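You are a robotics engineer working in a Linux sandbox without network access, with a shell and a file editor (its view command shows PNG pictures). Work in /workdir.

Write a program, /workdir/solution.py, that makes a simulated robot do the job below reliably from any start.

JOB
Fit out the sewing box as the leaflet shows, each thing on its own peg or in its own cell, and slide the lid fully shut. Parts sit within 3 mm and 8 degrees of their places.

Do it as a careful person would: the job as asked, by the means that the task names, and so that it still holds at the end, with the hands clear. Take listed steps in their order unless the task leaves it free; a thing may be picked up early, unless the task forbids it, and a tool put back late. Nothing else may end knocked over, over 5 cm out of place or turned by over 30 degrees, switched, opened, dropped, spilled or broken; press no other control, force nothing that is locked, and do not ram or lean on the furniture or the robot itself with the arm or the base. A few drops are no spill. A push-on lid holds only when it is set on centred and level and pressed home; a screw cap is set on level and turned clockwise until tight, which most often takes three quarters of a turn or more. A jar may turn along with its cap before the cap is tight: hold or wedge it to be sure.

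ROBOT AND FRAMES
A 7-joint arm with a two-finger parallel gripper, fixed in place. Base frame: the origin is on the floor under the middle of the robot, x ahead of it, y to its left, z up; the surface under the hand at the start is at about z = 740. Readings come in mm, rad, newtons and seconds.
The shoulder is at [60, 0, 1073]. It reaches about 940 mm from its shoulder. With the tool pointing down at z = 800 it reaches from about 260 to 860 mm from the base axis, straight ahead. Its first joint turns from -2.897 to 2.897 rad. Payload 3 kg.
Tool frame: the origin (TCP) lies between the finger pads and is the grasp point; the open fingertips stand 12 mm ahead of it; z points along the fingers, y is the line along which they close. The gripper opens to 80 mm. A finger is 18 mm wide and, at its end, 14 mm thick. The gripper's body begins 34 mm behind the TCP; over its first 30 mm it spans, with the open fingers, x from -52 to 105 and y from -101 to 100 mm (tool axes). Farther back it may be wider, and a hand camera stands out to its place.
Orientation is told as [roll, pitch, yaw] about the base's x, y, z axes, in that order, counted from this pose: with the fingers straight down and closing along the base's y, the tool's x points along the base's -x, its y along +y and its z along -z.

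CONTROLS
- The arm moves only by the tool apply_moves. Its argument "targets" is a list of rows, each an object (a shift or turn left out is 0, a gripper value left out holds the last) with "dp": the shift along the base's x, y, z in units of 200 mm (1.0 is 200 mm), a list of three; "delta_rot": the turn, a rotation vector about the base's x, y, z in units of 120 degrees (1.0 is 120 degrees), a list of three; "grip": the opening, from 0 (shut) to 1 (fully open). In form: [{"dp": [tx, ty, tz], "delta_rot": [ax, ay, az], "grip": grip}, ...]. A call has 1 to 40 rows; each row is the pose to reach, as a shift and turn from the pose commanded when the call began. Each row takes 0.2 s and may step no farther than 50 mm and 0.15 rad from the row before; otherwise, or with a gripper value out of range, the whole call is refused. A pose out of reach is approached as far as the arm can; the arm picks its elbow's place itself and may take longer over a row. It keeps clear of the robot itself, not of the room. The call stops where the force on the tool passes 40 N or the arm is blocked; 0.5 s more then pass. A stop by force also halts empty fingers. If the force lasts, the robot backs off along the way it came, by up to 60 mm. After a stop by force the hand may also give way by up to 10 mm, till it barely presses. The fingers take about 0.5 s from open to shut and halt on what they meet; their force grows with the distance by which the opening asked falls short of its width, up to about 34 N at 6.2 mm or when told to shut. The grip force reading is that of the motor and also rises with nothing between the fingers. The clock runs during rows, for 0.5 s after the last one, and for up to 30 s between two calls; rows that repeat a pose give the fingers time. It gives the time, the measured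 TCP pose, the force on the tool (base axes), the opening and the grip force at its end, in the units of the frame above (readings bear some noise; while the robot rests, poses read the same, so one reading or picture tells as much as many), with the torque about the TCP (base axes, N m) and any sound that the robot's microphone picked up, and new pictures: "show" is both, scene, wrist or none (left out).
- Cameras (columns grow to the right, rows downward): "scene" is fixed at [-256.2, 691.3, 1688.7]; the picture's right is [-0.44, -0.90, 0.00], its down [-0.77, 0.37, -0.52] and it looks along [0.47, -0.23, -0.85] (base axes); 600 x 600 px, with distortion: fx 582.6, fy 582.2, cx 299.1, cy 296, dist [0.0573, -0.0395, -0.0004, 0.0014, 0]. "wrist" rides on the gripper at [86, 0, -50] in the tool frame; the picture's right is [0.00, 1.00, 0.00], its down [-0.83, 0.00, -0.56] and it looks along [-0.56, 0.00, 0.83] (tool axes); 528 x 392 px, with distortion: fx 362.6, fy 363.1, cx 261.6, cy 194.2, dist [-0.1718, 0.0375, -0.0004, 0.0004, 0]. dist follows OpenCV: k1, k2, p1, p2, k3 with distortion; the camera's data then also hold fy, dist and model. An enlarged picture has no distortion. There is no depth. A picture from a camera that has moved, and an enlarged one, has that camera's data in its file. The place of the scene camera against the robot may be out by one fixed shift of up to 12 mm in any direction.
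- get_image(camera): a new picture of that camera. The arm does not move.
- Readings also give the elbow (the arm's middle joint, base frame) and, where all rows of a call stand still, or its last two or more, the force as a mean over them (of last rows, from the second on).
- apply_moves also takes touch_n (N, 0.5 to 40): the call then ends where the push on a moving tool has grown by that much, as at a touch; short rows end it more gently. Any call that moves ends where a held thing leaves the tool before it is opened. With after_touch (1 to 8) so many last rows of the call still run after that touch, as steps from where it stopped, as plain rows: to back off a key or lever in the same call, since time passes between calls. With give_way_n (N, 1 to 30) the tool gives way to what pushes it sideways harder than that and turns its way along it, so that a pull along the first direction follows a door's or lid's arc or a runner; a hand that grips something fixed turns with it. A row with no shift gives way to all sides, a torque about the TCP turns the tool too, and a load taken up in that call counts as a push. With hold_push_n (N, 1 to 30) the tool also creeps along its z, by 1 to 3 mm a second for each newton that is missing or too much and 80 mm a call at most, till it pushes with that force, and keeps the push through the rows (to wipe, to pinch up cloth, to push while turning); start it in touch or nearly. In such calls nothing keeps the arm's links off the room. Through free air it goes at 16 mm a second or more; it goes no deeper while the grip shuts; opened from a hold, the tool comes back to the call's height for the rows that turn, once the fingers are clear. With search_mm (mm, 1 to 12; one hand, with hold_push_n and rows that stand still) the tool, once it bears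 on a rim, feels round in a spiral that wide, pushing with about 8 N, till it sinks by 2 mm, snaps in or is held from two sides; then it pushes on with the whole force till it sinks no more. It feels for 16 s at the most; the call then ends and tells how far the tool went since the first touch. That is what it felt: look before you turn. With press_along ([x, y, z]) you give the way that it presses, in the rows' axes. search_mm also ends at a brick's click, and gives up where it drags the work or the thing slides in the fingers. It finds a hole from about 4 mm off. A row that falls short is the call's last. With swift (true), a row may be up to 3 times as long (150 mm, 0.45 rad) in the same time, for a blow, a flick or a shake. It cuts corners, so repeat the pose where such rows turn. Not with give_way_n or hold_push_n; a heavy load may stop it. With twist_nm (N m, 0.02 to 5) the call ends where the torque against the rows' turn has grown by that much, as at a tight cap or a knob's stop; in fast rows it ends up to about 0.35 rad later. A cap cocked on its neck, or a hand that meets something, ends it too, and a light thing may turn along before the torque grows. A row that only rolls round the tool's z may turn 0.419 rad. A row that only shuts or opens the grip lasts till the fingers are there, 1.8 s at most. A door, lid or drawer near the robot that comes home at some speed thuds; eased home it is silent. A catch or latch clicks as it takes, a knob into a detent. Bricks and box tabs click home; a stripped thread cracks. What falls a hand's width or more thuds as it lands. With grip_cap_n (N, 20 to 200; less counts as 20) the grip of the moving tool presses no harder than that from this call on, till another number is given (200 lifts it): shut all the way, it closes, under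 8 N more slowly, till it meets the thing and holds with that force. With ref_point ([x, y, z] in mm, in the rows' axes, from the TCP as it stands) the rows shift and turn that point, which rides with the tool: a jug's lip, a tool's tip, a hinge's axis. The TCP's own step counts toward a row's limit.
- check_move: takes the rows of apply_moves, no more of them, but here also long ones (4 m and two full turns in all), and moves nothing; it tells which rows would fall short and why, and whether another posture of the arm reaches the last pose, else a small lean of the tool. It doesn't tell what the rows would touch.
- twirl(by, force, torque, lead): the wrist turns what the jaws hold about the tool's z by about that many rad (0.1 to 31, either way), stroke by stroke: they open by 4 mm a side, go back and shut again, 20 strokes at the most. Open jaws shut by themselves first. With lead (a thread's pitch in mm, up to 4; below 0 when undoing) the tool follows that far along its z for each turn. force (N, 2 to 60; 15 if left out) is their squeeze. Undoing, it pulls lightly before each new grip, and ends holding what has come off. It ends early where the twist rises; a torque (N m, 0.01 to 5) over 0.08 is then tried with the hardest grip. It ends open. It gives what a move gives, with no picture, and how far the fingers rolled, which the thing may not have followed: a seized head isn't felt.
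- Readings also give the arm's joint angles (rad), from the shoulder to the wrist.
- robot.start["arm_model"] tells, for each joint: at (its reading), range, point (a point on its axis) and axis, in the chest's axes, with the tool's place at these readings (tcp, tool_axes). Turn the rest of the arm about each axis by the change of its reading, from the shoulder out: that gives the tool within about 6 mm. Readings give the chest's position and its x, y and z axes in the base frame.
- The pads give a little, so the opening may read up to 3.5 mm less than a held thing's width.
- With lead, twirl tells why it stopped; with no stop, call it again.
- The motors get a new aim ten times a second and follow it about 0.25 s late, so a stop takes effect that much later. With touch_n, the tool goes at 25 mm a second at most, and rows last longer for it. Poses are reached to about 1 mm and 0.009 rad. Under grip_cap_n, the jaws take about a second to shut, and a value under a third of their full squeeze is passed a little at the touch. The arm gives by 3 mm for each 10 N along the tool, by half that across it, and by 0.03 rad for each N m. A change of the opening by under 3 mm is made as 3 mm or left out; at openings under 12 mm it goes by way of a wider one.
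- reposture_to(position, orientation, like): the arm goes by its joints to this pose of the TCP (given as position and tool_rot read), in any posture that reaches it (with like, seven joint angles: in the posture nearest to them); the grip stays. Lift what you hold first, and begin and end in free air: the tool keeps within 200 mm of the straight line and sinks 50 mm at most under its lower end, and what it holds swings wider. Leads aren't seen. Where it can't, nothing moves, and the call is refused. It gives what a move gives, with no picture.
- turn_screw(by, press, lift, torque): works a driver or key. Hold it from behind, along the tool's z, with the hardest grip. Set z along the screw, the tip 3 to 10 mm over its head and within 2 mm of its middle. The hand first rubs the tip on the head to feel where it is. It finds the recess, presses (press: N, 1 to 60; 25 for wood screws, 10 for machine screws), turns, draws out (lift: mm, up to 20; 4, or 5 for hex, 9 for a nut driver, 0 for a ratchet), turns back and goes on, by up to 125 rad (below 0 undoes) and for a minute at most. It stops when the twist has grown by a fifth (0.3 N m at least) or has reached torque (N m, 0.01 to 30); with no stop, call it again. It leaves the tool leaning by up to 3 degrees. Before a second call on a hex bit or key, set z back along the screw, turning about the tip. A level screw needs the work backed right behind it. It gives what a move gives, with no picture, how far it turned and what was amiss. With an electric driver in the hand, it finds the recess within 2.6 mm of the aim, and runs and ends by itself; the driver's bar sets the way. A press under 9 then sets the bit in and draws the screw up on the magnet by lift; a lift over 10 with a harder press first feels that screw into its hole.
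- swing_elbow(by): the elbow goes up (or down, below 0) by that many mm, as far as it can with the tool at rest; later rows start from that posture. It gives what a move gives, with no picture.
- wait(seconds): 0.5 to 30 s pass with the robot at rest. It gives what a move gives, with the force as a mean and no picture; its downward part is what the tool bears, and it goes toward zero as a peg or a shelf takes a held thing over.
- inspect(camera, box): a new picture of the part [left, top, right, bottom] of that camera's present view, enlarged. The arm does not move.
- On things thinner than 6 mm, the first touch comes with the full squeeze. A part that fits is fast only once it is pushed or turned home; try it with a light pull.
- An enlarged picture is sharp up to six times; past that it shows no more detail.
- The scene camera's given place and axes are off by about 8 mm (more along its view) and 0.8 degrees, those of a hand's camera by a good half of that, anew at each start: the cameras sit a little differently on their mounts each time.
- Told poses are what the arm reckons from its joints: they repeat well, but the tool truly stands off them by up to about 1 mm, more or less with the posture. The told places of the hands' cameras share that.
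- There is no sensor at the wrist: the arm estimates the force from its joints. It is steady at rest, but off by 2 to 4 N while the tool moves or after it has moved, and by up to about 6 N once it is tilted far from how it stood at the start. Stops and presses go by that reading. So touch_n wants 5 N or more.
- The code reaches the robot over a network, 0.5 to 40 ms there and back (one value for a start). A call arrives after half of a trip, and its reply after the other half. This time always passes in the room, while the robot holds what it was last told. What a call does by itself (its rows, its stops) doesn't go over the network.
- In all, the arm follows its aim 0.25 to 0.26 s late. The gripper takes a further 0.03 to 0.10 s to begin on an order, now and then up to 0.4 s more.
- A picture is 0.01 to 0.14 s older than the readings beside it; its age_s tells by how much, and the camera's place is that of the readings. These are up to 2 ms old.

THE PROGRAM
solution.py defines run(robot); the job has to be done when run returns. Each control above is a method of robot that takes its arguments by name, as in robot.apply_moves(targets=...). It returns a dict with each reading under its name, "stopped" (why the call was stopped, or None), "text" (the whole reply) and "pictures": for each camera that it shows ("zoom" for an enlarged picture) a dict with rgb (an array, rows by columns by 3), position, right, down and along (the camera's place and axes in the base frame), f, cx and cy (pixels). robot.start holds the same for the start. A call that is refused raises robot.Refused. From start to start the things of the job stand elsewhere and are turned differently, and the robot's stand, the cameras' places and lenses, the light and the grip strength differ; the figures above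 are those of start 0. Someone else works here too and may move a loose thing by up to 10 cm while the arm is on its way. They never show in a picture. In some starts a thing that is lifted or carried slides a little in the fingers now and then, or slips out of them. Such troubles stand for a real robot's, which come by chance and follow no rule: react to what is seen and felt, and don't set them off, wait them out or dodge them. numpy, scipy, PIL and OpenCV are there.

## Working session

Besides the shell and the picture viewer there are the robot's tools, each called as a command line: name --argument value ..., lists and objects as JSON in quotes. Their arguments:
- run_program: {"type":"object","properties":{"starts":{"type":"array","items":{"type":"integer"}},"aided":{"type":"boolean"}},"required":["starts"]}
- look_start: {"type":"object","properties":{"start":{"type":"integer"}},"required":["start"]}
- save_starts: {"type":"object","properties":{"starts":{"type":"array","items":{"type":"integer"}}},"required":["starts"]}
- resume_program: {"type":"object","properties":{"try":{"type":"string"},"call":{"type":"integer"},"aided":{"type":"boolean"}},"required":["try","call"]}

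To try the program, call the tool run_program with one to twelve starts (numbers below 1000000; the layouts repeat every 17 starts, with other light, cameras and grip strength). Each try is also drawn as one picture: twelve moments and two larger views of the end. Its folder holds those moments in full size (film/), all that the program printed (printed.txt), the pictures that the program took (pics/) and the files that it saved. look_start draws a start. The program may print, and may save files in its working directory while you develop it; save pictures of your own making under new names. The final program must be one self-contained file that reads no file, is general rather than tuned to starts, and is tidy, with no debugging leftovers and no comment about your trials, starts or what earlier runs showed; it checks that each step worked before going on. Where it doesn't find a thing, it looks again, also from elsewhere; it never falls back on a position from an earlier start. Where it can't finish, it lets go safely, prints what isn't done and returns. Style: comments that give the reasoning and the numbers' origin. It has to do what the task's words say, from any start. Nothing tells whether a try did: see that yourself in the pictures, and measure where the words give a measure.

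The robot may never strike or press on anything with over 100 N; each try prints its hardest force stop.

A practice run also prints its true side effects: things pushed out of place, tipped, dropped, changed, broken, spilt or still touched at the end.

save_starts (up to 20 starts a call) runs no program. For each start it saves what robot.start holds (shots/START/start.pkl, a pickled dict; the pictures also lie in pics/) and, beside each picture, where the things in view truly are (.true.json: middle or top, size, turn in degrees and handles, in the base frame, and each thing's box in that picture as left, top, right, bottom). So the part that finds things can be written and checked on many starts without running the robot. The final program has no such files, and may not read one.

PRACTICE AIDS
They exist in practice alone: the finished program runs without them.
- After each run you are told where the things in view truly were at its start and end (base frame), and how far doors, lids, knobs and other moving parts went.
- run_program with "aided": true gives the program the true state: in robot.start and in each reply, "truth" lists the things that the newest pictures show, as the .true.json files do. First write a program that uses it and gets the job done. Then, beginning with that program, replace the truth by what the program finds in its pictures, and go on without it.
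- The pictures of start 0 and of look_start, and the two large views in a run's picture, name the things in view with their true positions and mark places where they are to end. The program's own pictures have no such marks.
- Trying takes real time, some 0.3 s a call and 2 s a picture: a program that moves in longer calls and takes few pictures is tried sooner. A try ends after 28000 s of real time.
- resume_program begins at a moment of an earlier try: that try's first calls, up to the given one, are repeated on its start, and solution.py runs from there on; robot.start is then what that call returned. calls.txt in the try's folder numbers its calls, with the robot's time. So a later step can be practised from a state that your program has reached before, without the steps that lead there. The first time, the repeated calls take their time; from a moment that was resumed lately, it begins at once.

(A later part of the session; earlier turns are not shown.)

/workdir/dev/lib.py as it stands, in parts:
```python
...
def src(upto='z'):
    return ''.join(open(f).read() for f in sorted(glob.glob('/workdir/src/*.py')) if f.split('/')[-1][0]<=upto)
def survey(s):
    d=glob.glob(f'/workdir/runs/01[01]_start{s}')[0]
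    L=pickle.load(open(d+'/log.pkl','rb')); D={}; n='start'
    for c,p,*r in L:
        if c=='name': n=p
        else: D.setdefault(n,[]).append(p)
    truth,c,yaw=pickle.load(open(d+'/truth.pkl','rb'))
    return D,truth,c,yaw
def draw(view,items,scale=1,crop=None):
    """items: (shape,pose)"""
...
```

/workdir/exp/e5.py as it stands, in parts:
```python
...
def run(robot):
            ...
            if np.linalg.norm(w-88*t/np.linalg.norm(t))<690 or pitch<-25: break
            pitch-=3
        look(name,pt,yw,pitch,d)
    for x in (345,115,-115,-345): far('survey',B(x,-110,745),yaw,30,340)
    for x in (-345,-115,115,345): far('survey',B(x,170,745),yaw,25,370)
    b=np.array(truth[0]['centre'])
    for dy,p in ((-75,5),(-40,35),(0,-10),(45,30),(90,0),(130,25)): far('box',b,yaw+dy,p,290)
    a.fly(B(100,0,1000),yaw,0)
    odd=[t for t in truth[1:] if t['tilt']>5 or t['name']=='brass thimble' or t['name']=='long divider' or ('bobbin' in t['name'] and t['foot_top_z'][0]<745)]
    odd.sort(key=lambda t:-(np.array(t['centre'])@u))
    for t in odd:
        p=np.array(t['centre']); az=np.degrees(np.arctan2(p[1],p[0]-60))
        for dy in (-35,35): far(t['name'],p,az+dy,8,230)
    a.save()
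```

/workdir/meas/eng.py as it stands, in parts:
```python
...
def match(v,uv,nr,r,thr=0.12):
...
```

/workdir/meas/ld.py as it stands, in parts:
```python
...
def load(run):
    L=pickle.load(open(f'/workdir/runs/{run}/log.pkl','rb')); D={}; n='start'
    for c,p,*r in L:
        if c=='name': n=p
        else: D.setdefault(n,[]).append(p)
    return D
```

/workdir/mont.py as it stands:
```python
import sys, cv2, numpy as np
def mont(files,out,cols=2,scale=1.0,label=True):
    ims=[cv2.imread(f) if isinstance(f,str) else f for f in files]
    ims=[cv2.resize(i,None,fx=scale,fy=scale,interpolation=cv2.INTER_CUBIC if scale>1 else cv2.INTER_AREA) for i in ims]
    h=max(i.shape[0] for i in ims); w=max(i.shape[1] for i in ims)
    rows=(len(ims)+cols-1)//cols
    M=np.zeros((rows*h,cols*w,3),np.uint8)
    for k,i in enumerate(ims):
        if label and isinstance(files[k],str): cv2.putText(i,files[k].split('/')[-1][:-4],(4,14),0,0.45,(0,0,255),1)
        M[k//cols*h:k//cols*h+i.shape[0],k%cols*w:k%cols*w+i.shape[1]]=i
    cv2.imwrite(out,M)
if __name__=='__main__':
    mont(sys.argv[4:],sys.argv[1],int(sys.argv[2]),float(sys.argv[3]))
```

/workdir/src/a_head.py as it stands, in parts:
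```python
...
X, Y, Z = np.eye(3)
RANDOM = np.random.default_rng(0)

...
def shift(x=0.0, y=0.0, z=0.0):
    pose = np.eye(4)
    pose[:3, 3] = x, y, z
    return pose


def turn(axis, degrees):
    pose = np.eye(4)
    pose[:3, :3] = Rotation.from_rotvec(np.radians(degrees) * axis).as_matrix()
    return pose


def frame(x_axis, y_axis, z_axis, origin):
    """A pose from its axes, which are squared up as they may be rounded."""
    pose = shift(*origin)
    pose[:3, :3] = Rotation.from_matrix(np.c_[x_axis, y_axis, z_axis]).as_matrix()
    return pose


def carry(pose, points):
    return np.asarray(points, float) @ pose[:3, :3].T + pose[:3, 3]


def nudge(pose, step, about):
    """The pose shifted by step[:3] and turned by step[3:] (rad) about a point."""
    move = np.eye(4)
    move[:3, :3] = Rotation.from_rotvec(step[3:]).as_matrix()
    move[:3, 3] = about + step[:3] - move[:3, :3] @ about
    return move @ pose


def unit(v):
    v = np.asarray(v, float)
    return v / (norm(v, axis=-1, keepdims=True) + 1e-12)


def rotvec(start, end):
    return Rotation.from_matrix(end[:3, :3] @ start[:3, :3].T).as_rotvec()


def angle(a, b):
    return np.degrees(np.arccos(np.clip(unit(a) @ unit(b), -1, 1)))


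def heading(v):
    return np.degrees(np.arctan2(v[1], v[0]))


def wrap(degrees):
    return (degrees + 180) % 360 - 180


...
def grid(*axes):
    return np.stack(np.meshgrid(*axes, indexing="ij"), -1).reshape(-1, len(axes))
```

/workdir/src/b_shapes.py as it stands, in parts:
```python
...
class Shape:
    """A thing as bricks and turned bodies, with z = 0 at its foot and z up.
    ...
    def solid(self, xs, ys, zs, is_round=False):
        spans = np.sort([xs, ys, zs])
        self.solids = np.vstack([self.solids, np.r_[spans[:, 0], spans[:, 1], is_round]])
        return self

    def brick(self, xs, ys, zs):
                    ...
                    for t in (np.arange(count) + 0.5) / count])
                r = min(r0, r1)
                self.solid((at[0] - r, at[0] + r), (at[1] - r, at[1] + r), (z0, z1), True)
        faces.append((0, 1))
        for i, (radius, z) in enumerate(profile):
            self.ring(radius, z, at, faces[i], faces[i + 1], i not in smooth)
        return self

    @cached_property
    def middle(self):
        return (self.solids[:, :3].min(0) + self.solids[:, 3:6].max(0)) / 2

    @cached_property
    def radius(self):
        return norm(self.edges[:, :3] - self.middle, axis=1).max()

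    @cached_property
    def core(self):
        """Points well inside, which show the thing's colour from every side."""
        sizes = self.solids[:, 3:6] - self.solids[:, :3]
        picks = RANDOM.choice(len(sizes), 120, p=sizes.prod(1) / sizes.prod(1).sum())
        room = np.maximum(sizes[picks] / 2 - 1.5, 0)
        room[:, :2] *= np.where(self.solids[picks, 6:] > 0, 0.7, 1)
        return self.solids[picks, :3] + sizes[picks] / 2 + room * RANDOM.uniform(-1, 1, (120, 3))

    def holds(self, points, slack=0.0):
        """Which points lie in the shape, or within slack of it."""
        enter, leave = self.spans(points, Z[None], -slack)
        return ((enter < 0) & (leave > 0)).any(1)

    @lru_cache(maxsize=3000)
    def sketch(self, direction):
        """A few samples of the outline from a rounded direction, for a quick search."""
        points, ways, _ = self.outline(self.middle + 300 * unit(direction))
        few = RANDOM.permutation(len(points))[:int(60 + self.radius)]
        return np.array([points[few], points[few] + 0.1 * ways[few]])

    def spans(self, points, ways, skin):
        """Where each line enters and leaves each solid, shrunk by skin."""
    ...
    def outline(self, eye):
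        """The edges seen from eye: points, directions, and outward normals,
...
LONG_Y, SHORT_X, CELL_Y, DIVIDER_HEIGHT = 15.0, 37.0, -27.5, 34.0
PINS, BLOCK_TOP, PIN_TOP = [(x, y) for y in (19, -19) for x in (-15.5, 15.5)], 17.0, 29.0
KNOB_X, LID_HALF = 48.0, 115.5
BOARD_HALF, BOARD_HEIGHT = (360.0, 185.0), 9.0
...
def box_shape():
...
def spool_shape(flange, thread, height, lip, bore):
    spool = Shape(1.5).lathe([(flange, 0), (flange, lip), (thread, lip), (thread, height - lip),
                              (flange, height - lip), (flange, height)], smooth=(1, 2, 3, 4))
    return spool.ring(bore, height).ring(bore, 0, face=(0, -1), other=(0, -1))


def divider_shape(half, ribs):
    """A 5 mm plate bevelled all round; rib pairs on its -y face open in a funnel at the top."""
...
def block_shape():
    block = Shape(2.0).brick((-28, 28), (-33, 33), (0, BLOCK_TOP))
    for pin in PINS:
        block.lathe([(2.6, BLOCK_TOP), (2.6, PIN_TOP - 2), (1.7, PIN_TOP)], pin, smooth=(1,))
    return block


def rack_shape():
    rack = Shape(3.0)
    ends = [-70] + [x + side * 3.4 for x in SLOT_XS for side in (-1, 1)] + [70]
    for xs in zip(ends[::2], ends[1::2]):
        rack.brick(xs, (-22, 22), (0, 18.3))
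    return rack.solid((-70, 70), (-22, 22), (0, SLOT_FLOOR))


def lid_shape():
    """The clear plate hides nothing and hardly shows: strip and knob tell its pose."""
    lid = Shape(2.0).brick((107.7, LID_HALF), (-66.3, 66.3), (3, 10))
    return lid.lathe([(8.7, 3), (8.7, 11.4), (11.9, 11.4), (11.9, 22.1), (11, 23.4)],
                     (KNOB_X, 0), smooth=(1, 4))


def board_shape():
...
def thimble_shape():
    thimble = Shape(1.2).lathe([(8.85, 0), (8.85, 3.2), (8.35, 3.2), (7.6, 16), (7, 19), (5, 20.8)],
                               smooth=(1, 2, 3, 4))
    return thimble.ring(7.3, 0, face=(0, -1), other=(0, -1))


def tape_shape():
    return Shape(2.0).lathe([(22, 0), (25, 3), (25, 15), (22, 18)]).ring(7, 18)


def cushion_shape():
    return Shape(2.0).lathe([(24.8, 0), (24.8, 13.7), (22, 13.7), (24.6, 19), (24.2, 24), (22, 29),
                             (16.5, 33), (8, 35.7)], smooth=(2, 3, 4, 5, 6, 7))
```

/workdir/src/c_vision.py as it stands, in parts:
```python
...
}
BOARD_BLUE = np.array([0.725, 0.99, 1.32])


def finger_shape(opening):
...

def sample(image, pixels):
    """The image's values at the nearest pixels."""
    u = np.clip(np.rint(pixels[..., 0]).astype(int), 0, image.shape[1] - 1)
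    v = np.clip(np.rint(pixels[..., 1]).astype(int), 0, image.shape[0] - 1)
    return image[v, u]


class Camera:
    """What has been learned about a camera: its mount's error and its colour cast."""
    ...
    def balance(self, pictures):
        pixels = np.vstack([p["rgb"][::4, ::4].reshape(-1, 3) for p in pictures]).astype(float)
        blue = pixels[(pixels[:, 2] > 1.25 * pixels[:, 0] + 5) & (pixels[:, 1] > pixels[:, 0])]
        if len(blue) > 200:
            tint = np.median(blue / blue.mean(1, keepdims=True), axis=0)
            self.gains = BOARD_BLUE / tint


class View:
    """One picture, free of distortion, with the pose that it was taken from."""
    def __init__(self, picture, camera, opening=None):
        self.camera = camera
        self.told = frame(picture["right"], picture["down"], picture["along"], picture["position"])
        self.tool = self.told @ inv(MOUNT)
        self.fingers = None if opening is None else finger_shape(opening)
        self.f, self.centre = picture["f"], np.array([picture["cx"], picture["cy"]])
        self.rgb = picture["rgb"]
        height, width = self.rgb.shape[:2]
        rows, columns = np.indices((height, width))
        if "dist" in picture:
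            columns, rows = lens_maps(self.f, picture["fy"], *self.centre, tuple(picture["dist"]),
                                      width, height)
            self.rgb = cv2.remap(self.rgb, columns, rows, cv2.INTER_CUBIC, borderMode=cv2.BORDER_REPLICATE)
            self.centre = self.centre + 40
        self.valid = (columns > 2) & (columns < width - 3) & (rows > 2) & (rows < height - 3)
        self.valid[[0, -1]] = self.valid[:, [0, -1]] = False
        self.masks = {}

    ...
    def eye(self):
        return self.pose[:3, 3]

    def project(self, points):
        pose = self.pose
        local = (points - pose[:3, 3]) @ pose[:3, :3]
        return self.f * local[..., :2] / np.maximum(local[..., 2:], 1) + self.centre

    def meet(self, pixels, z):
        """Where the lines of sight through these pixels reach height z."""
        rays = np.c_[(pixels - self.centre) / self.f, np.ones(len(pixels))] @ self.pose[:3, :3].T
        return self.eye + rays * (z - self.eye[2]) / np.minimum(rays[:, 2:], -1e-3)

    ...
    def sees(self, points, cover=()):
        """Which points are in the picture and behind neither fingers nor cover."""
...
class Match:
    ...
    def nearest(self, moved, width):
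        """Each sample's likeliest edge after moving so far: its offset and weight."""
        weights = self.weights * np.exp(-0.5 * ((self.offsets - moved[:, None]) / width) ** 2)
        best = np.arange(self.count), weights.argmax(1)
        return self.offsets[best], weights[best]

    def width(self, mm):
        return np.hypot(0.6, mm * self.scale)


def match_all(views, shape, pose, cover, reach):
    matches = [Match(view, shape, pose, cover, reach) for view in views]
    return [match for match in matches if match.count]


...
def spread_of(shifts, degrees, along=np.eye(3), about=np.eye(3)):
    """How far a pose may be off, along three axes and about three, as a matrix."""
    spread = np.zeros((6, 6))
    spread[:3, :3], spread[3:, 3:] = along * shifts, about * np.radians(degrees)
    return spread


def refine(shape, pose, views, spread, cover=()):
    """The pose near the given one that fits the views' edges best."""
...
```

```bash
cd /workdir; python3 - <<'E'
import re
def sub(f,a,b):
    s=open(f).read(); assert s.count(a)==1,(f,a,s.count(a)); open(f,'w').write(s.replace(a,b))
f='src/b_shapes.py'
sub(f,'''    def holds(self, points, slack=0.0):
        """Which points lie in the shape, or within slack of it."""
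        enter, leave = self.spans(points, Z[None], -slack)
        return ((enter < 0) & (leave > 0)).any(1)
''','''    def distance(self, points, most):
        """How far each point is from the shape (below 0 inside it), up to most."""
        gaps = np.full(len(points), float(most))
        low, high = self.solids[:, :3] - most, self.solids[:, 3:6] + most
        near = np.nonzero(((points > low.min(0)) & (points < high.max(0))).all(1))[0]
        if not len(near):
            return gaps
        x, y, z = points[near].T
        close = ((low < points[near].max(0)) & (high > points[near].min(0))).all(1)
        for x0, y0, z0, x1, y1, z1, is_round in self.solids[close]:
            a, b, c = np.maximum(x0 - x, x - x1), np.maximum(y0 - y, y - y1), np.maximum(z0 - z, z - z1)
            if is_round:
                a, b = np.hypot(x - (x0 + x1) / 2, y - (y0 + y1) / 2) - (x1 - x0) / 2, -np.inf
            outside = np.sqrt(sum(np.maximum(d, 0) ** 2 for d in (a, b, c)))
            gaps[near] = np.minimum(gaps[near], outside + np.minimum(np.maximum(np.maximum(a, b), c), 0))
        return gaps
''')
sub(f,'''    """The clear plate hides nothing and hardly shows: strip and knob tell its pose."""
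    lid = Shape(2.0).brick((107.7, LID_HALF), (-66.3, 66.3), (3, 10))
''','''    """The clear plate hardly shows: strip and knob tell its pose."""
    lid = Shape(2.0).brick((107.7, LID_HALF), (-66.3, 66.3), (3, 10))
    lid.solid((-LID_HALF, LID_HALF), (-70.7, 70.7), (0, 3))
''')
sub(f,'''        picks = RANDOM.choice(len(sizes), 120, p=sizes.prod(1) / sizes.prod(1).sum())''','''        picks = RANDOM.choice(len(sizes), 400, p=sizes.prod(1) / sizes.prod(1).sum())''')
sub(f,'(120, 3))','(400, 3))')
f='src/c_vision.py'
sub(f,'''        self.told = frame(picture["right"], picture["down"], picture["along"], picture["position"])
''','''        self.told = told_pose(picture)
''')
sub(f,'''def sample(image''','''def told_pose(picture):
    return frame(picture["right"], picture["down"], picture["along"], picture["position"])


def sample(image''')
sub(f,'''    @cached_property
    def tones(self):''','''    def from_above(self, image, z):
        """The image laid on the level z, as a plan of the robot's surroundings."""
        corners = np.float32([(0, 0), (400, 0), (400, 300), (0, 300)])
        onto = np.float32((self.meet(corners, z)[:, :2] + PLAN_HALF) / PLAN_STEP)
        size = (2 * PLAN_HALF // PLAN_STEP,) * 2
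        return cv2.warpPerspective(image * self.valid, cv2.getPerspectiveTransform(corners, onto), size)

    @cached_property
    def tones(self):''')
sub(f,'''BOARD_BLUE = np.array([0.725, 0.99, 1.32])
''','''BOARD_BLUE = np.array([0.725, 0.99, 1.32])
PLAN_HALF, PLAN_STEP = 1200, 2
''')
E
cat > src/d_things.py <<'E'
# ------------------------------------------------------------------ things

def stances(*rests):
    """Turns in which a thing may rest, from (axis, tilt, sweep, count): tilted so
    about that axis, then turned to count headings over sweep degrees."""
    return [turn(Z, sweep * i / count) @ turn(axis, tilt)
            for axis, tilt, sweep, count in rests for i in range(count)]


def half_turn(axis, z=0.0):
    return shift(z=z) @ turn(axis, 180) @ shift(z=-z)


class Grip:
    """A way to hold a thing: the tool's pose in the thing's frame, the width
    between the pads, and a cost that grows as the hold gets less sure."""

    def __init__(self, pose, width, cost=0.0):
        self.pose, self.width, self.cost = pose, width, cost


def pinch(point, closing, tilt, width, cost):
    """The grip with the middle of the fingertips at a point, closing along that
    heading (0 is the thing's y) and tilted so far about the closing line."""
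    return Grip(shift(*point) @ turn(Z, closing) @ turn(Y, tilt) @ DOWN @ shift(z=-TIP), width, cost)


def barrel_grips(width, low, high, tilts, closings=(0,), at=(0, 0)):
    """Grips across a round body that is about that wide from low to high."""
    grips, heights = [], np.arange(low + 0.25, high, 0.5)
    axis = np.c_[np.tile(at, (len(heights), 1)), heights]
    for tilt, closing, depth in itertools.product(tilts, closings, (3.5, 5, 7, 10, 14)):
        grip = pinch((*at, high - depth if abs(tilt) < 90 else low + depth), closing, tilt, width, 0)
        x, _, z = carry(inv(grip.pose), axis).T
        on_pad = 0.5 * ((abs(x) < 9) & (z < TIP) & (z > TIP - 18)).sum()
        if on_pad >= 3:
            grip.cost = 24 / min(on_pad, 12) - 2
            grips.append(grip)
    return grips


def divider_grips(offsets, ribs=()):
    """By its faces from above; lying on its back it offers only a pair of ribs."""
    grips = [pinch((x, 0, DIVIDER_HEIGHT - depth), closing, tilt, 5, abs(x) / 8 + 14 / depth - 1)
             for x in offsets for depth in (9, 14) for closing in (0, 180) for tilt in (-30, -15, 0, 15, 30)]
    for x, side, tilt in itertools.product(ribs, (-1, 1), (40, 45, 50)):
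        # The pads' corner leads; it stays 1 mm clear of the plate.
        y = -3.5 - 9 * np.cos(np.radians(tilt))
        grips.append(pinch((x, y, 25), 90 * side, -side * tilt, 13.5, 6))
    return grips


def block_grips():
    """Its cell leaves no room beside it, so it is best held by two of its pins."""
    grips = []
    for flip, tilt in itertools.product((0, 180), (-30, -15, 0, 15, 30)):
        for depth in (5, 7, 10):
            z, cost = PIN_TOP - depth, 24 / depth - 2
            grips += [pinch((0, y, z), 90 + flip, tilt, 36.2, cost + 0.5) for y in (-19, 19)]
            grips += [pinch((x, 0, z), flip, tilt, 43.2, cost + 0.5) for x in (-15.5, 15.5)]
        grips += [pinch((0, 0, 8), closing + flip, tilt, width, 0) for closing, width in ((90, 56), (0, 66))]
    return grips


class Kind:
    """What a sort of thing looks like, how it may rest and how it may be held.

    rests: the stances that a search tries; the first is the usual one.
    wobble: how far (degrees, about its own axes) it may be from the nearest of them.
    twins: half turns that only its small details tell from the true pose.
    alike: turns that make no difference to it.
    above: the height from which on it has its colour.
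    """

    def __init__(self, name, shape, colour, rests, wobble=7, twins=(), alike=(), above=0, grips=()):
        self.name, self.shape, self.colour, self.grips = name, shape, colour, grips
        self.wobble, self.twins, self.alike = wobble, twins, list(alike) or [np.eye(4)]
        self.core = shape.core[shape.core[:, 2] > above][:40]
        self.stances = [self.grounded(stance) for stance in stances(*rests)]
        self.usual = rests[0][3]
        # For each stance a point near the middle, then a dozen more to test for colour.
        anchor = self.core[norm(self.core - self.core.mean(0), axis=1).argmin()]
        self.probes = np.array([carry(stance, np.vstack([anchor, self.core[:12]])) for stance in self.stances])

    def grounded(self, stance):
        return shift(z=-carry(stance, self.shape.edges[:, :3])[:, 2].min()) @ stance


UPRIGHT, LEANING = (X, 0, 0, 1), (X, 20, 360, 8)
SPOOL_RESTS = [UPRIGHT, LEANING, (X, 44, 360, 12), (X, 70, 360, 12), (X, 90, 180, 12)]
SPINS = stances((X, 0, 360, 24))
TILTS = (-45, -30, -15, 0, 15, 30, 45)


def spool_kind(name, colour, flange, thread, height, lip, bore):
    either_end = SPINS + [spin @ half_turn(Y, height / 2) for spin in SPINS]
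    return Kind(name, spool_shape(flange, thread, height, lip, bore), colour, SPOOL_RESTS,
                alike=either_end, grips=barrel_grips(2 * flange, 0, height, TILTS))


DIVIDER_TURNS = [half_turn(axis, DIVIDER_HEIGHT / 2) for axis in (X, Y, Z)]
BOX = Kind("box", box_shape(), "brown", [(X, 0, 180, 60)], (0.1, 0.1, 1.5), [half_turn(Z)], above=20)
RACK = Kind("divider holder", rack_shape(), "wood", [(X, 0, 180, 45)], (1, 1, 2))
LID = Kind("lid", lid_shape(), "brown", [(X, 0, 360, 120)], 1.5, above=3,
           grips=barrel_grips(23.8, 11.4, 22.1, TILTS[1:-1], range(0, 360, 45), (KNOB_X, 0)))
LONG = Kind("long divider", divider_shape(109.5, (-SHORT_X, SHORT_X)), "wood",
            [(X, 0, 180, 72), (X, -90, 180, 72)], (6, 2, 1.5), DIVIDER_TURNS,
            grips=divider_grips((0, -18, 18), (-SHORT_X, SHORT_X)))
SHORT = Kind("short divider", divider_shape(39.5, ()), "wood", [(X, 0, 180, 36), (X, 90, 180, 30)], (5, 3, 3),
             alike=[np.eye(4)] + DIVIDER_TURNS, grips=divider_grips((0, -12, 12)))
BLOCK = Kind("bobbin block", block_shape(), "wood", [(X, 0, 180, 30)], 4,
             alike=[np.eye(4), half_turn(Z)], grips=block_grips())
REELS = [spool_kind(f"{colour} reel", colour, 12.95, 12.1, 34, 2, 3.9)
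         for colour in ("pink", "orange", "green", "purple")]
BOBBIN = spool_kind("bobbin", "cream", 10.1, 9.3, 11.7, 1, 3.1)
THIMBLE = Kind("thimble", thimble_shape(), "brass", [UPRIGHT, LEANING, (X, 86, 360, 24), (X, 180, 0, 1)], 7,
               [half_turn(X, 10.4)], SPINS, grips=barrel_grips(16.5, 1, 17, TILTS + (-135, 135)))
TAPE = Kind("tape measure", tape_shape(), "yellow", [UPRIGHT, LEANING, (X, 90, 180, 12)],
            grips=barrel_grips(50, 3, 15, TILTS[1:-1], range(0, 360, 10)))
CUSHION = Kind("pincushion", cushion_shape(), "red", [UPRIGHT, LEANING, (X, 90, 360, 16)], above=17,
               alike=stances((X, 0, 360, 36)), grips=barrel_grips(49.6, 0, 13.7, TILTS))


class Thing:
    def __init__(self, shape, pose):
        self.shape, self.pose = shape, pose

    @property
    def middle(self):
        return carry(self.pose, self.shape.middle)


def distance(things, points, most):
    """How far each point is from the nearest of the things, up to most."""
    flat = points.reshape(-1, 3)
    gaps, low, high = np.full(len(flat), float(most)), flat.min(0), flat.max(0)
    for thing in things:
        if norm(np.clip(thing.middle, low, high) - thing.middle) < thing.shape.radius + most:
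            gaps = np.minimum(gaps, thing.shape.distance(carry(inv(thing.pose), flat), most))
    return gaps.reshape(points.shape[:-1])


class Part(Thing):
    """A thing of a known kind; its pose is None while it is not found."""

    def __init__(self, kind):
        super().__init__(kind.shape, None)
        self.kind = kind


# --------------------------------------------------------------- searching

def likeness(kind, pose, views, cover=()):
    """From 0 to 1, how well the views bear out such a thing at this pose: its edges
    are there, its colour fills it, and that colour ends at its contour."""
    edges, inside, outside = [], [], []
    for m in match_all(views, kind.shape, pose, cover, 1.0):
        edges.append(m.nearest(np.zeros(m.count), m.width(0.3))[1])
        mask, core = m.view.mask(kind.colour), carry(pose, kind.core)
        inside.append(sample(mask, m.view.project(core[m.view.sees(core, cover)])) / 255)
        outside.append(1 - sample(mask, m.pixels + m.outward * (2 + m.scale))[m.outward.any(1)] / 255)
    if not edges:
        return 0.0
    edges, inside, outside = map(np.concatenate, (edges, inside, outside))
    if len(inside) < 4 or len(outside) < 5:
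        return 0.0
    # A bobbin has the table's colour, so nothing is asked of its surroundings.
    apart = 1.0 if kind.colour == "cream" else 0.4 + 0.6 * outside.mean()
    return edges.sum() / (len(edges) + 10) * min(1.0, inside.mean() / 0.8) * apart


def propose(kind, count, view, level, allowed, cover):
    """Rough poses, with scores, where one view shows something like this kind resting
    at the given level in one of its first count stances; allowed(points) limits where."""
    mask, shape, probes = view.mask(kind.colour), kind.shape, kind.probes[:count]
    scale = view.scale(view.meet(view.centre[None], level)[0])
    size = 2 * round(4 * scale) + 1
    seeds = (cv2.morphologyEx(mask, cv2.MORPH_CLOSE, np.ones((size, size))) > 128) & view.valid
    if kind.colour == "cream":
        # Colour doesn't single it out: ask for edges of many directions close together.
        window = (3 * size, 3 * size)
        seeds &= cv2.blur(abs(view.grain), window) - norm(cv2.blur(
            np.dstack([view.grain.real, view.grain.imag]), window), axis=2) > 0.05
    stride = max(1, round(0.8 * shape.step * scale))
    pixels = np.argwhere(seeds[::stride, ::stride])[:, ::-1] * stride
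    if not len(pixels):
        return []
    points = view.meet(pixels, level + shape.middle[2])
    keep = allowed(points)
    pixels = pixels[keep][view.sees(points[keep], cover)]

    def flat(offsets):
        return np.rint(offsets).astype(int) @ [1, mask.shape[1]]

    # Within a small tile of the picture, a moved thing is just a moved outline.
    tiles, found = (pixels // (64 * max(1, scale))) @ [1, 100], []
    for tile in np.unique(tiles):
        spots = pixels[tiles == tile]
        origin = spots.mean(0)
        anchors = view.meet(np.tile(origin, (count, 1)), level + probes[:, 0, 2:])
        moves = anchors - probes[:, 0]
        offsets = flat(view.project(probes[:, 1:] + moves[:, None]) - origin)
        filled = mask.take(flat(spots)[:, None] + offsets[:, None], mode="clip").mean(2) / 255
        for i in np.nonzero(filled.max(1) > 0.7)[0]:
            pose, good = shift(*moves[i]) @ kind.stances[i], filled[i] > 0.7
            sight = unit((view.eye - carry(pose, shape.middle)) @ pose[:3, :3])
            starts, ends = view.project(carry(pose, shape.sketch(tuple(np.rint(8 * sight)))))
            ways = unit(ends - starts) @ [1, 1j]
            grain = view.grain.take(flat(spots[good])[:, None] + flat(starts - origin), mode="clip")
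            score = filled[i, good] * np.maximum(-(grain * ways.conj() ** 2).real, 0).mean(1)
            best = view.meet(spots[good][[score.argmax()]], anchors[i, 2])[0]
            found.append((score.max(), shift(*(best - anchors[i])) @ pose, view))
    return found


def best_variant(kind, pose, views, cover):
    """Of the pose, its twins and the nearest plain rest, the one that fits best,
    with its likeness.  The less likely ones have to fit clearly better."""
    shape, poses = kind.shape, [pose]
    if kind is LONG:
        # Its long edges fit as well when it is slid along them.
        poses += [refine(shape, pose @ shift(x), views, spread_of((5, 0.5, 0.5), 0.5, pose[:3, :3]), cover)
                  for x in (-36, -24, -12, 12, 24, 36)]
    poses += [refine(shape, p @ twin, views, spread_of(0.8, 30 / shape.radius), cover)
              for twin in kind.twins for p in poses[:1 + 6 * (twin[2, 2] > 0 > twin[1, 1])]]
    score, pose = max(((likeness(kind, p, views, cover) * (0.9 if p[2, 2] < -0.5 else 1), p) for p in poses),
                      key=lambda pair: pair[0])
    up = pose[2, :3]
    rest = min((np.sign(up[2] + 1e-9) * Z, unit([up[0], up[1], 0])), key=lambda axis: angle(axis, up))
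    if angle(rest, up) < 20:
        lean = unit(np.cross(pose[:3, :3] @ rest, Z)) * np.radians(angle(rest, up))
        level = nudge(pose, np.r_[0, 0, 0, lean], carry(pose, shape.middle))
        level = refine(shape, level, views, spread_of(1, (0.02, 0.02, 60 / shape.radius)), cover)
        if (level_score := likeness(kind, level, views, cover)) > 0.93 * score:
            return max(score, level_score), level
    return score, pose


def search(kind, views, levels, allowed, cover=(), wanted=1):
    """Poses of things of this kind in the views, as (likeness, pose), best first.
    The unusual stances are tried only if the usual ones leave a doubt."""
    shape, found = kind.shape, []
    for count in sorted({kind.usual, len(kind.stances)}):
        rough = [guess for view in views for level in levels
                 for guess in propose(kind, count, view, level, allowed, cover)]
        rough.sort(key=lambda guess: -guess[0])
        tried = []
        for score, pose, view in rough:
            if len(tried) == 4 + 4 * wanted or score < 0.4 * rough[0][0]:
                break
            middle = carry(pose, shape.middle)
            near = [other for other in tried if norm(carry(other, shape.middle) - middle) < 0.6 * shape.radius]
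            sure = [other for like, other in found if like > SURE]
            if (len(near) >= 3 or any(norm(rotvec(other, pose)) < 0.05 for other in near)
                    or any(norm(carry(other, shape.middle) - middle) < 0.6 * shape.radius for other in sure)):
                continue
            tried.append(pose)
            seeing = [v for v in views if v.sees(carry(pose, kind.core), cover).mean() > 0.4]
            seeing = sorted(seeing, key=lambda v: (v is not view, -v.scale(middle)))[:4]
            # One view leaves the distance open: the thing may stand a board's height lower.
            sight = unit(middle - view.eye)
            across = unit(np.cross(sight, view.pose[:3, 0]))
            axes = np.c_[across, np.cross(sight, across), sight]
            pose = refine(shape, pose, seeing, spread_of((1.5, 1.5, 6), kind.wobble, axes, pose[:3, :3]), cover)
            if (distance(cover, carry(pose, kind.core), 1) < 0).mean() < 0.3 \
                    and likeness(kind, pose, seeing, cover) > LIKELY / 2:
                found = distinct(kind, found + [best_variant(kind, pose, seeing, cover)])
            if sum(like > SURE for like, _ in found) >= wanted:
                return found
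    return found


def distinct(kind, found):
    """The finds, best first, without those that overlap a better one."""
    kept = []
    for score, pose in sorted(found, key=lambda pair: -pair[0]):
        others = [Thing(kind.shape, other) for _, other in kept]
        if (distance(others, carry(pose, kind.core), 3) < 2).mean() < 0.2:
            kept.append((score, pose))
    return kept


def plan_points(views, colours, z, least_area):
    """Points of the level z in big patches that most views show in these colours."""
    share = sum(view.from_above(np.maximum.reduce([view.mask(c) for c in colours]), z).astype(np.float32)
                for view in views)
    seen = sum(view.from_above(np.full_like(view.valid, 255, np.uint8), z).astype(np.float32) for view in views)
    patches = cv2.morphologyEx(np.uint8(share > 0.6 * seen + 1), cv2.MORPH_OPEN, np.ones((5, 5)))
    _, labels, stats, _ = cv2.connectedComponentsWithStats(patches)
    big = stats[:, cv2.CC_STAT_AREA] * PLAN_STEP ** 2 > least_area
    return np.argwhere(big[labels] & (labels > 0))[:, ::-1] * PLAN_STEP - PLAN_HALF


def find_board(views, top):
    """The blue board's pose, with y away from the robot; None if too little shows."""
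    points = plan_points(views, ["board"], top, 12000)
    if len(points) * PLAN_STEP ** 2 < 60000:
        return None
    middle, sides, degrees = cv2.minAreaRect(np.float32(points))
    pose = shift(*middle, top - BOARD_HEIGHT) @ turn(Z, degrees + 90 * (sides[0] < sides[1]))
    return pose @ turn(Z, 180 * (pose[:2, 1] @ middle < 0))


def find_clutter(views, board):
    """Coloured heaps far bigger than any part, as 20 mm posts 60 mm high."""
    points = plan_points(views, ["pink", "yellow", "red", "green", "purple"], board[2, 3] + 30, 4000)
    clutter = Shape(1)
    for x, y in np.unique(points // 20, axis=0) * 20:
        clutter.solid((x, x + 20), (y, y + 20), (0, 60))
    return [Thing(clutter, shift(z=board[2, 3]))] if len(points) else []


def find_leaflet(views, board):
    """The leaflet behind the board, from points of its print that two views share.
    It leans back by 30 degrees and is 400 x 310 mm; all under it counts as solid."""
    sift, points = cv2.SIFT_create(contrastThreshold=0.01), [np.zeros((0, 3))]
    marks = [(view, *sift.detectAndCompute(view.rgb, np.uint8(view.valid))) for view in views]
    for (a, a_keys, a_codes), (b, b_keys, b_codes) in itertools.combinations(marks, 2):
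        pairs = cv2.BFMatcher(crossCheck=True).match(a_codes, b_codes)
        u = unit(a.meet(np.array([a_keys[p.queryIdx].pt for p in pairs]), 0) - a.eye)
        v = unit(b.meet(np.array([b_keys[p.trainIdx].pt for p in pairs]), 0) - b.eye)
        normal = np.cross(u, v)
        reach = (np.cross(b.eye - a.eye, v) * normal).sum(1) / (normal ** 2).sum(1)
        points.append((a.eye + u * reach[:, None])[(abs(unit(normal) @ (b.eye - a.eye)) < 1.2) & (reach > 50)])
    points = carry(inv(board), np.vstack(points))
    points = points[(points[:, 2] > 15) & (points[:, 1] > BOARD_HALF[1])]
    faces = [turn(Z, yaw) @ shift(y=foot) @ turn(X, -30)
             for yaw, foot in grid(np.arange(-25, 25, 0.5), np.arange(BOARD_HALF[1], 400, 2))]
    hits = [carry(inv(face), points) for face in faces]
    hits = [hit[abs(hit[:, 1]) < 2.5, 0] for hit in hits]
    best = np.argmax([len(xs) for xs in hits])
    if len(hits[best]) < 10:
        return []
    # Its ends aren't seen: take all that a sheet covering most of the points could fill.
    low, high = np.percentile(hits[best], (8, 92))
    sheet = Shape(1).solid((min(high - 400, low), max(low + 400, high)), (-2, 150), (0, 315))
    return [Thing(sheet, board @ faces[best])]


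E
python3 - <<'E'
def sub(f,a,b):
    s=open(f).read(); assert s.count(a)==1,(f,a,s.count(a)); open(f,'w').write(s.replace(a,b))
sub('/workdir/src/b_shapes.py','''        return norm(self.edges[:, :3] - self.middle, axis=1).max()''','''        return norm(self.solids[:, 3:6].max(0) - self.middle)''')
sub('/workdir/src/a_head.py','''RANDOM = np''','''DOWN = np.diag([-1.0, 1, -1, 1])        # the tool's axes when its orientation reads zero
TIP = 12.0                              # the fingertips stand so far ahead of the TCP
RANDOM = np''')
sub('/workdir/src/d_things.py','''def likeness(kind''','''# A true thing has a likeness of 0.4 to 0.8; chance fits mostly stay under 0.3.
LIKELY, SURE = 0.33, 0.52


def likeness(kind''')
E
cat > dev/t4.py <<'E'
from lib import *
exec(src('d'))
cal=pickle.load(open('cal.pkl','rb'))
N={'long divider':LONG,'short divider':SHORT,'brass thimble':THIMBLE,'bobbin block':BLOCK,'cream bobbin':BOBBIN,'red pincushion':CUSHION,'round tape measure':TAPE,**{k.colour+' silk reel':k for k in REELS}}
for s in map(int,sys.argv[1:]):
    T0=time.time()
    D,truth,c,yaw=survey(s); cam=Camera(); cam.balance(D['survey'])
    V=[View(p,cam,80) for p in D['survey']]
    rough=max((g for v in V for g in propose(BOX,BOX.usual,v,749,lambda P:np.ones(len(P),bool),())),key=lambda g:g[0])
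    cam.error,B=cal[s]; things=[Thing(BOX.shape,B)]; off=B[:3,3]-[*truth[0]['centre'][:2],749]
    line=[f'box {rough[0]:.2f} {norm(rough[1][:3,3]-B[:3,3]):.0f} {wrap(2*np.degrees(rotvec(rough[1],B)[2]))/2:.1f}']
    board=find_board(V,B[2,3]); b2=refine(board_shape(),board,V,spread_of((3,3,.1),(.01,.01,.5)),things); line.append(f'board {(inv(board)@b2)[:2,3]}'); board=b2
    F=inv(board); extra=find_clutter(V,board)+find_leaflet(V[4:],board); line.append(f'{len(extra)} {time.time()-T0:.0f}s')
    def allowed(P):
        q=carry(F,P); return (abs(q[:,0])<520)&(q[:,1]>-225)&(q[:,1]<350)&(distance(things+extra,P,1)>0)
    for kind,n in [(RACK,1),(LID,1),(LONG,1),(SHORT,2),(BLOCK,1),(TAPE,1),(CUSHION,1)]+[(k,1) for k in REELS]+[(THIMBLE,1),(BOBBIN,4)]:
        t0=time.time(); R=search(kind,V,[B[2,3]],allowed,things+extra[-1:],n); txt=''
        for sc,P in R[:n]:
            th=Thing(kind.shape,P); things.append(th); tr=[t for t in truth if N.get(t['name']) is kind]; txt+=f' {sc*100:.0f}'
            if tr:
                t=min(tr,key=lambda t:norm(th.middle-off-t['centre'])); d=norm(th.middle-off-t['centre']); tl=angle(P[:3,2],Z)
                if kind in REELS+[BOBBIN,SHORT]: tl=min(tl,180-tl)
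                bad=d>3 or abs(tl-t['tilt'])>6 or (kind is LONG and abs(wrap(heading(P[:3,0])-t['yaw']))>5)
                if bad: txt+=f"[!d{d:.0f} tilt{tl:.0f}/{t['tilt']}"+(f" yaw{wrap(heading(P[:3,0])-t['yaw']):.0f}" if kind is LONG else '')+']'
        line.append(f"{kind.name[:3]}{txt}"+(f'({R[n][0]*100:.0f})' if len(R)>n else '')+('MISSING' if len(R)<n else '')+(f' {time.time()-t0:.0f}s' if time.time()-t0>4 else ''))
    print(s,f'{time.time()-T0:.0f}s','|'.join(line),flush=True)
    mont([draw(v,[(t.shape,t.pose) for t in things[1:]]) for v in V],f'/workdir/v/s{s}.png',4,.8)
E
cd dev; export OMP_NUM_THREADS=1; (timeout 550 python3 t4.py 17 18 19 20 21 22 23 24 > o1.txt 2>&1 & timeout 550 python3 t4.py 25 26 27 28 29 30 31 32 33 > o2.txt 2>&1; wait); cat o1.txt o2.txt
```

```text
17 40s box 0.32 1 0.5|board [-0.21  0.09]|2 10s|div 42|lid 58|lon 57 11s|sho 45 42 9s|bob 55|tap 52|pin 53|pin 60|ora 66|gre 60|pur 58|thi 61|bob 68 66 63 57
18 40s box 0.26 5 -0.1|board [ 0.33 -0.55]|2 8s|div 45|lid 65|lon 51 13s|sho 48 48 6s|bob 56|tap 56|pin 45[!d4 tilt11/0]|pin 60|ora 50[!d1 tilt83/90]|gre 65|pur 64|thi 32(21)|bob 72 71 64 62
19 38s box 0.24 1 -0.0|board [0.38 0.17]|2 5s|div 45|lid 73|lon 63|sho 50 50 9s|bob 60|tap 65|pin 56|pin 60|ora 73|gre 64|pur 69|thi 72|bob 78 74 70 46[!d267 tilt56/0](44) 14s
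20 29s box 0.22 5 -0.1|board [-0.29  0.13]|2 6s|div 41|lid 60|lon 54 4s|sho 48 46 9s|bob 62|tap 61|pin 53[!d1 tilt7/0]|pin 61|ora 66|gre 60|pur 54|thi 58|bob 72 72 71 69
21 38s box 0.32 4 -0.2|board [0.39 0.32]|2 6s|div 43|lid 62|lon 53 5s|sho 51 50 10s|bob 61|tap 59|pin 65[!d8 tilt12/0]|pin 62|ora 62|gre 70|pur 68|thi 55|bob 74 71 70 46[!d259 tilt56/0](43) 11s
22 40s box 0.21 4 -2.3|board [ 0.6  -0.02]|2 6s|div 32|lid 61|lon 49 16s|sho 47 46 7s|bob 61|tap 53|pin 42[!d3 tilt0/0]|pin 56|ora 51[!d2 tilt83/90]|gre 62|pur 56|thi 61[!d3 tilt6/0]|bob 70 66 63 60
23 56s box 0.26 2 -0.1|board [-0.96  0.31]|2 6s|div 49(20)|lid 68|lon 55 13s|sho 48 42(24) 13s|bob 62|tap 56|pin 59|pin 60|ora 71|gre 67|pur 65|thi 27[!d7 tilt19/95](18)|bob 78 78 74 54[!d46 tilt78/0](51) 14s
24 69s box 0.27 8 -0.0|board [-0.41  0.67]|2 4s|div 41|lid 57|lon 47(24) 30s|sho 46 39(36) 11s|bob 55|tap 52|pin 47[!d12 tilt19/0]|pin 57|ora 56|gre 52|pur 49|thi 49|bob 64 63 48[!d428 tilt52/0] 45[!d397 tilt52/0](36) 12s
25 74s box 0.29 5 -0.1|board [-0.13  0.71]|2 9s|div 35|lid 66|lon 50 27s|sho 49 37 11s|bob 61|tap 44|pin 41[!d3 tilt9/16]|pin 52[!d5 tilt0/0]|ora 52[!d5 tilt4/0]|gre 48[!d7 tilt90/90]|pur 52[!d5 tilt90/90]|thi 56[!d5 tilt0/0]|bob 55 53[!d4 tilt0/0] 50[!d255 tilt56/0] 47[!d231 tilt55/0](42) 16s
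26 31s box 0.27 7 -0.0|board [0.05 0.72]|2 6s|div 49|lid 73|lon 58 6s|sho 53 46 8s|bob 64|tap 61|pin 70[!d2 tilt7/0]|pin 61|ora 71|gre 71|pur 71|thi 52(18)|bob 77 76 74[!d3 tilt10/0] 67
27 40s box 0.30 11 -0.0|board [-0.11  0.45]|2 6s|div 50|lid 65|lon 55 4s|sho 48 47 9s|bob 59|tap 55|pin 49|pin 59|ora 56|gre 58|pur 70|thi 59|bob 76 72 61 35[!d367 tilt48/0](34) 13s
28 61s box 0.23 5 0.0|board [0.92 0.11]|1 6s|div 38|lid 66|lon 55 8s|sho 52 50 15s|bob 62|tapMISSING|pinMISSING|pin 58|oraMISSING|gre 60|pur 54|thi 50[!d428 tilt20/0]|bob 70 43[!d240 tilt62/0] 43[!d370 tilt47/0] 40[!d417 tilt5/0](40) 22s
29 27s box 0.26 4 -0.1|board [ 0.29 -0.59]|2 5s|div 42|lid 63|lon 56[!d3 tilt11/11 yaw0] 5s|sho 50 45 8s|bob 60|tap 55|pin 51[!d3 tilt17/21]|pin 55|ora 59|gre 64|pur 66|thi 33[!d6 tilt10/180](26)|bob 71 69 64 62
30 41s box 0.18 8 -0.1|board [-0.03 -0.3 ]|2 7s|div 44|lid 65|lon 53|sho 46 40 8s|bob 52[!d3 tilt0/0]|tap 50|pin 55[!d5 tilt4/0]|pin 66|ora 64|gre 68|pur 64|thi 66|bob 69 65 54 50[!d328 tilt56/0](49) 16s
31 50s box 0.29 4 0.1|board [0.19 0.27]|2 7s|div 39|lid 68|lon 50 22s|sho 47 43 7s|bob 68|tap 39[!d1 tilt0/18]|pin 55[!d2 tilt0/15]|pin 61|ora 56|gre 56|pur 66|thi 62|bob 71 70 67 67
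32 32s box 0.21 4 0.1|board [0.09 0.24]|2 6s|div 52|lid 66|lon 60 5s|sho 52 46 11s|bob 56|tap 56|pin 52|pin 67|ora 70|gre 70|pur 63[!d11 tilt0/0]|thi 58|bob 81 78 77 76
33 34s box 0.26 3 1.4|board [-0.29  0.43]|2 5s|div 37|lid 69|lon 57 4s|sho 50 48 8s|bob 66|tap 40[!d1 tilt0/23]|pin 60[!d8 tilt21/0]|pin 65|ora 56|gre 62|pur 62|thi 60|bob 75 75 72 52[!d368 tilt49/0](46) 9s
```

```bash
cd /workdir; python3 mont.py v/a.png 1 0.95 v/s19.png v/s28.png
```

```text
(no output)
```

View /workdir/v/a.png

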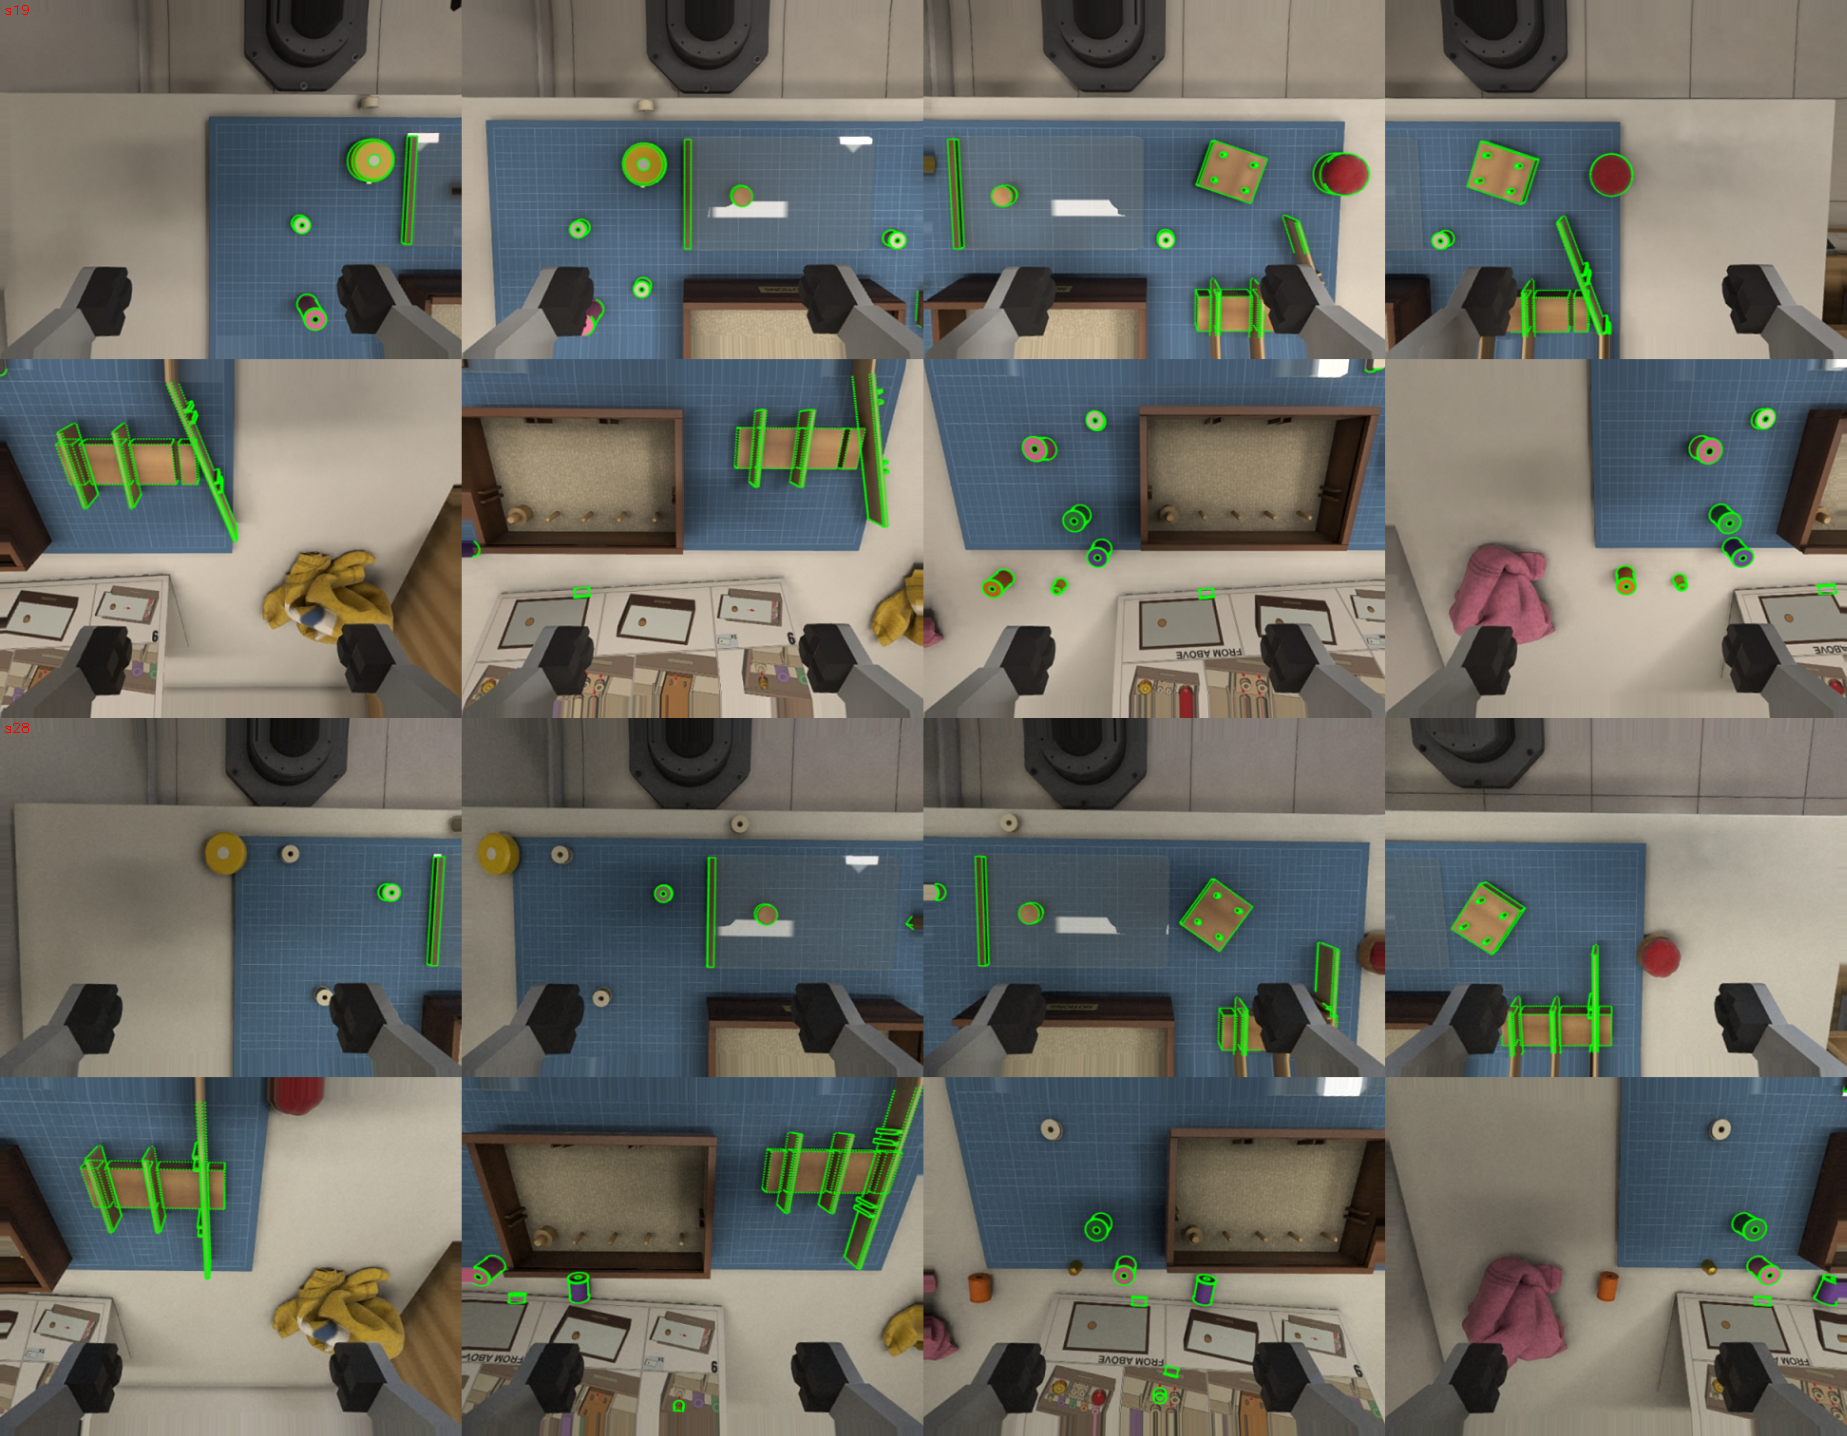

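```bash
cd /workdir/dev; cat > t7.py <<'E'
from lib import *
exec(src('d'))
cal=pickle.load(open('cal.pkl','rb')); ims=[]
for s,name in [(19,'bobbin'),(21,'bobbin'),(23,'bobbin'),(24,'bobbin'),(25,'bobbin'),(27,'bobbin'),(30,'bobbin'),(33,'bobbin'),(18,'thim'),(23,'thim'),(29,'thim')]:
    D,truth,c,yaw=survey(s); cam=Camera(); cam.balance(D['survey']); cam.error,B=cal[s]
    V=[View(p,cam,80) for p in D['survey']]
    for t in truth:
        if name in t['name'] and 'block' not in t['name'] and (t['tilt']>5 or t['foot_top_z'][0]<745 or name=='thim'):
            p=np.array(t['centre']); vs=sorted([v for v in V if v.sees(p[None])[0]],key=lambda v:-v.scale(p))[:2]; vs=(vs*2)[:2]
            vs+=[View(q,cam,80) for q in D.get(t['name'],[]) if norm(View(q,cam).project(p)-[302,234])<30][:1]
            for v in (vs*2)[:3]:
                im=draw(v,[],crop=(p,22,130)); cv2.putText(im,f"{s} {t['tilt']}",(2,12),0,.4,(0,0,255)); ims.append(im)
            if name=='thim':
                for v in vs:
                    u=np.rint(v.project(p)).astype(int); print(s,np.percentile(cv2.cvtColor(v.rgb[u[1]-4:u[1]+5,u[0]-4:u[0]+5]*cam.gains.astype(np.float32),cv2.COLOR_RGB2HSV).reshape(-1,3),(10,50,90),axis=0).T.ravel())
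mont(ims,'/workdir/v/a.png',12,1)
D,truth,c,yaw=survey(28); cam=Camera(); cam.balance(D['survey']); cam.error,B=cal[28]
V=[View(p,cam,80) for p in D['survey']]; print(cv2.minAreaRect(np.float32(plan_points(V,['board'],749,12000))),c,yaw)
E
OMP_NUM_THREADS=1 python3 t7.py
```

```text
18 [ 49.61  56.09  70.2    0.11   0.35   0.61  61.36 145.12 238.48]
18 [ 45.36  55.64  72.65   0.08   0.32   0.58 114.93 229.86 254.51]
18 [ 39.91  41.66  48.96   0.65   0.71   0.76  55.52 102.27 124.67]
23 [ 32.22  36.2   38.83   0.65   0.74   0.88  62.51 108.22 112.89]
23 [ 38.26  39.58  40.36   0.72   0.75   0.77 114.75 122.22 126.88]
23 [ 35.93  37.77  39.3    0.75   0.77   0.8  100.76 103.56 107.29]
29 [ 36.7   40.67  67.91   0.23   0.6    0.95  80.61 153.72 247.5 ]
29 [ 37.74  40.05  40.75   0.68   0.71   0.87  97.48 140.6  143.41]
29 [ 34.22  40.4   41.77   0.63   0.75   1.    46.87  92.79 133.1 ]
((563.0, 784.0), (1033.7900390625, 719.834716796875), 45.0) [343.84 529.39   0.  ] 45.76557540893555
```

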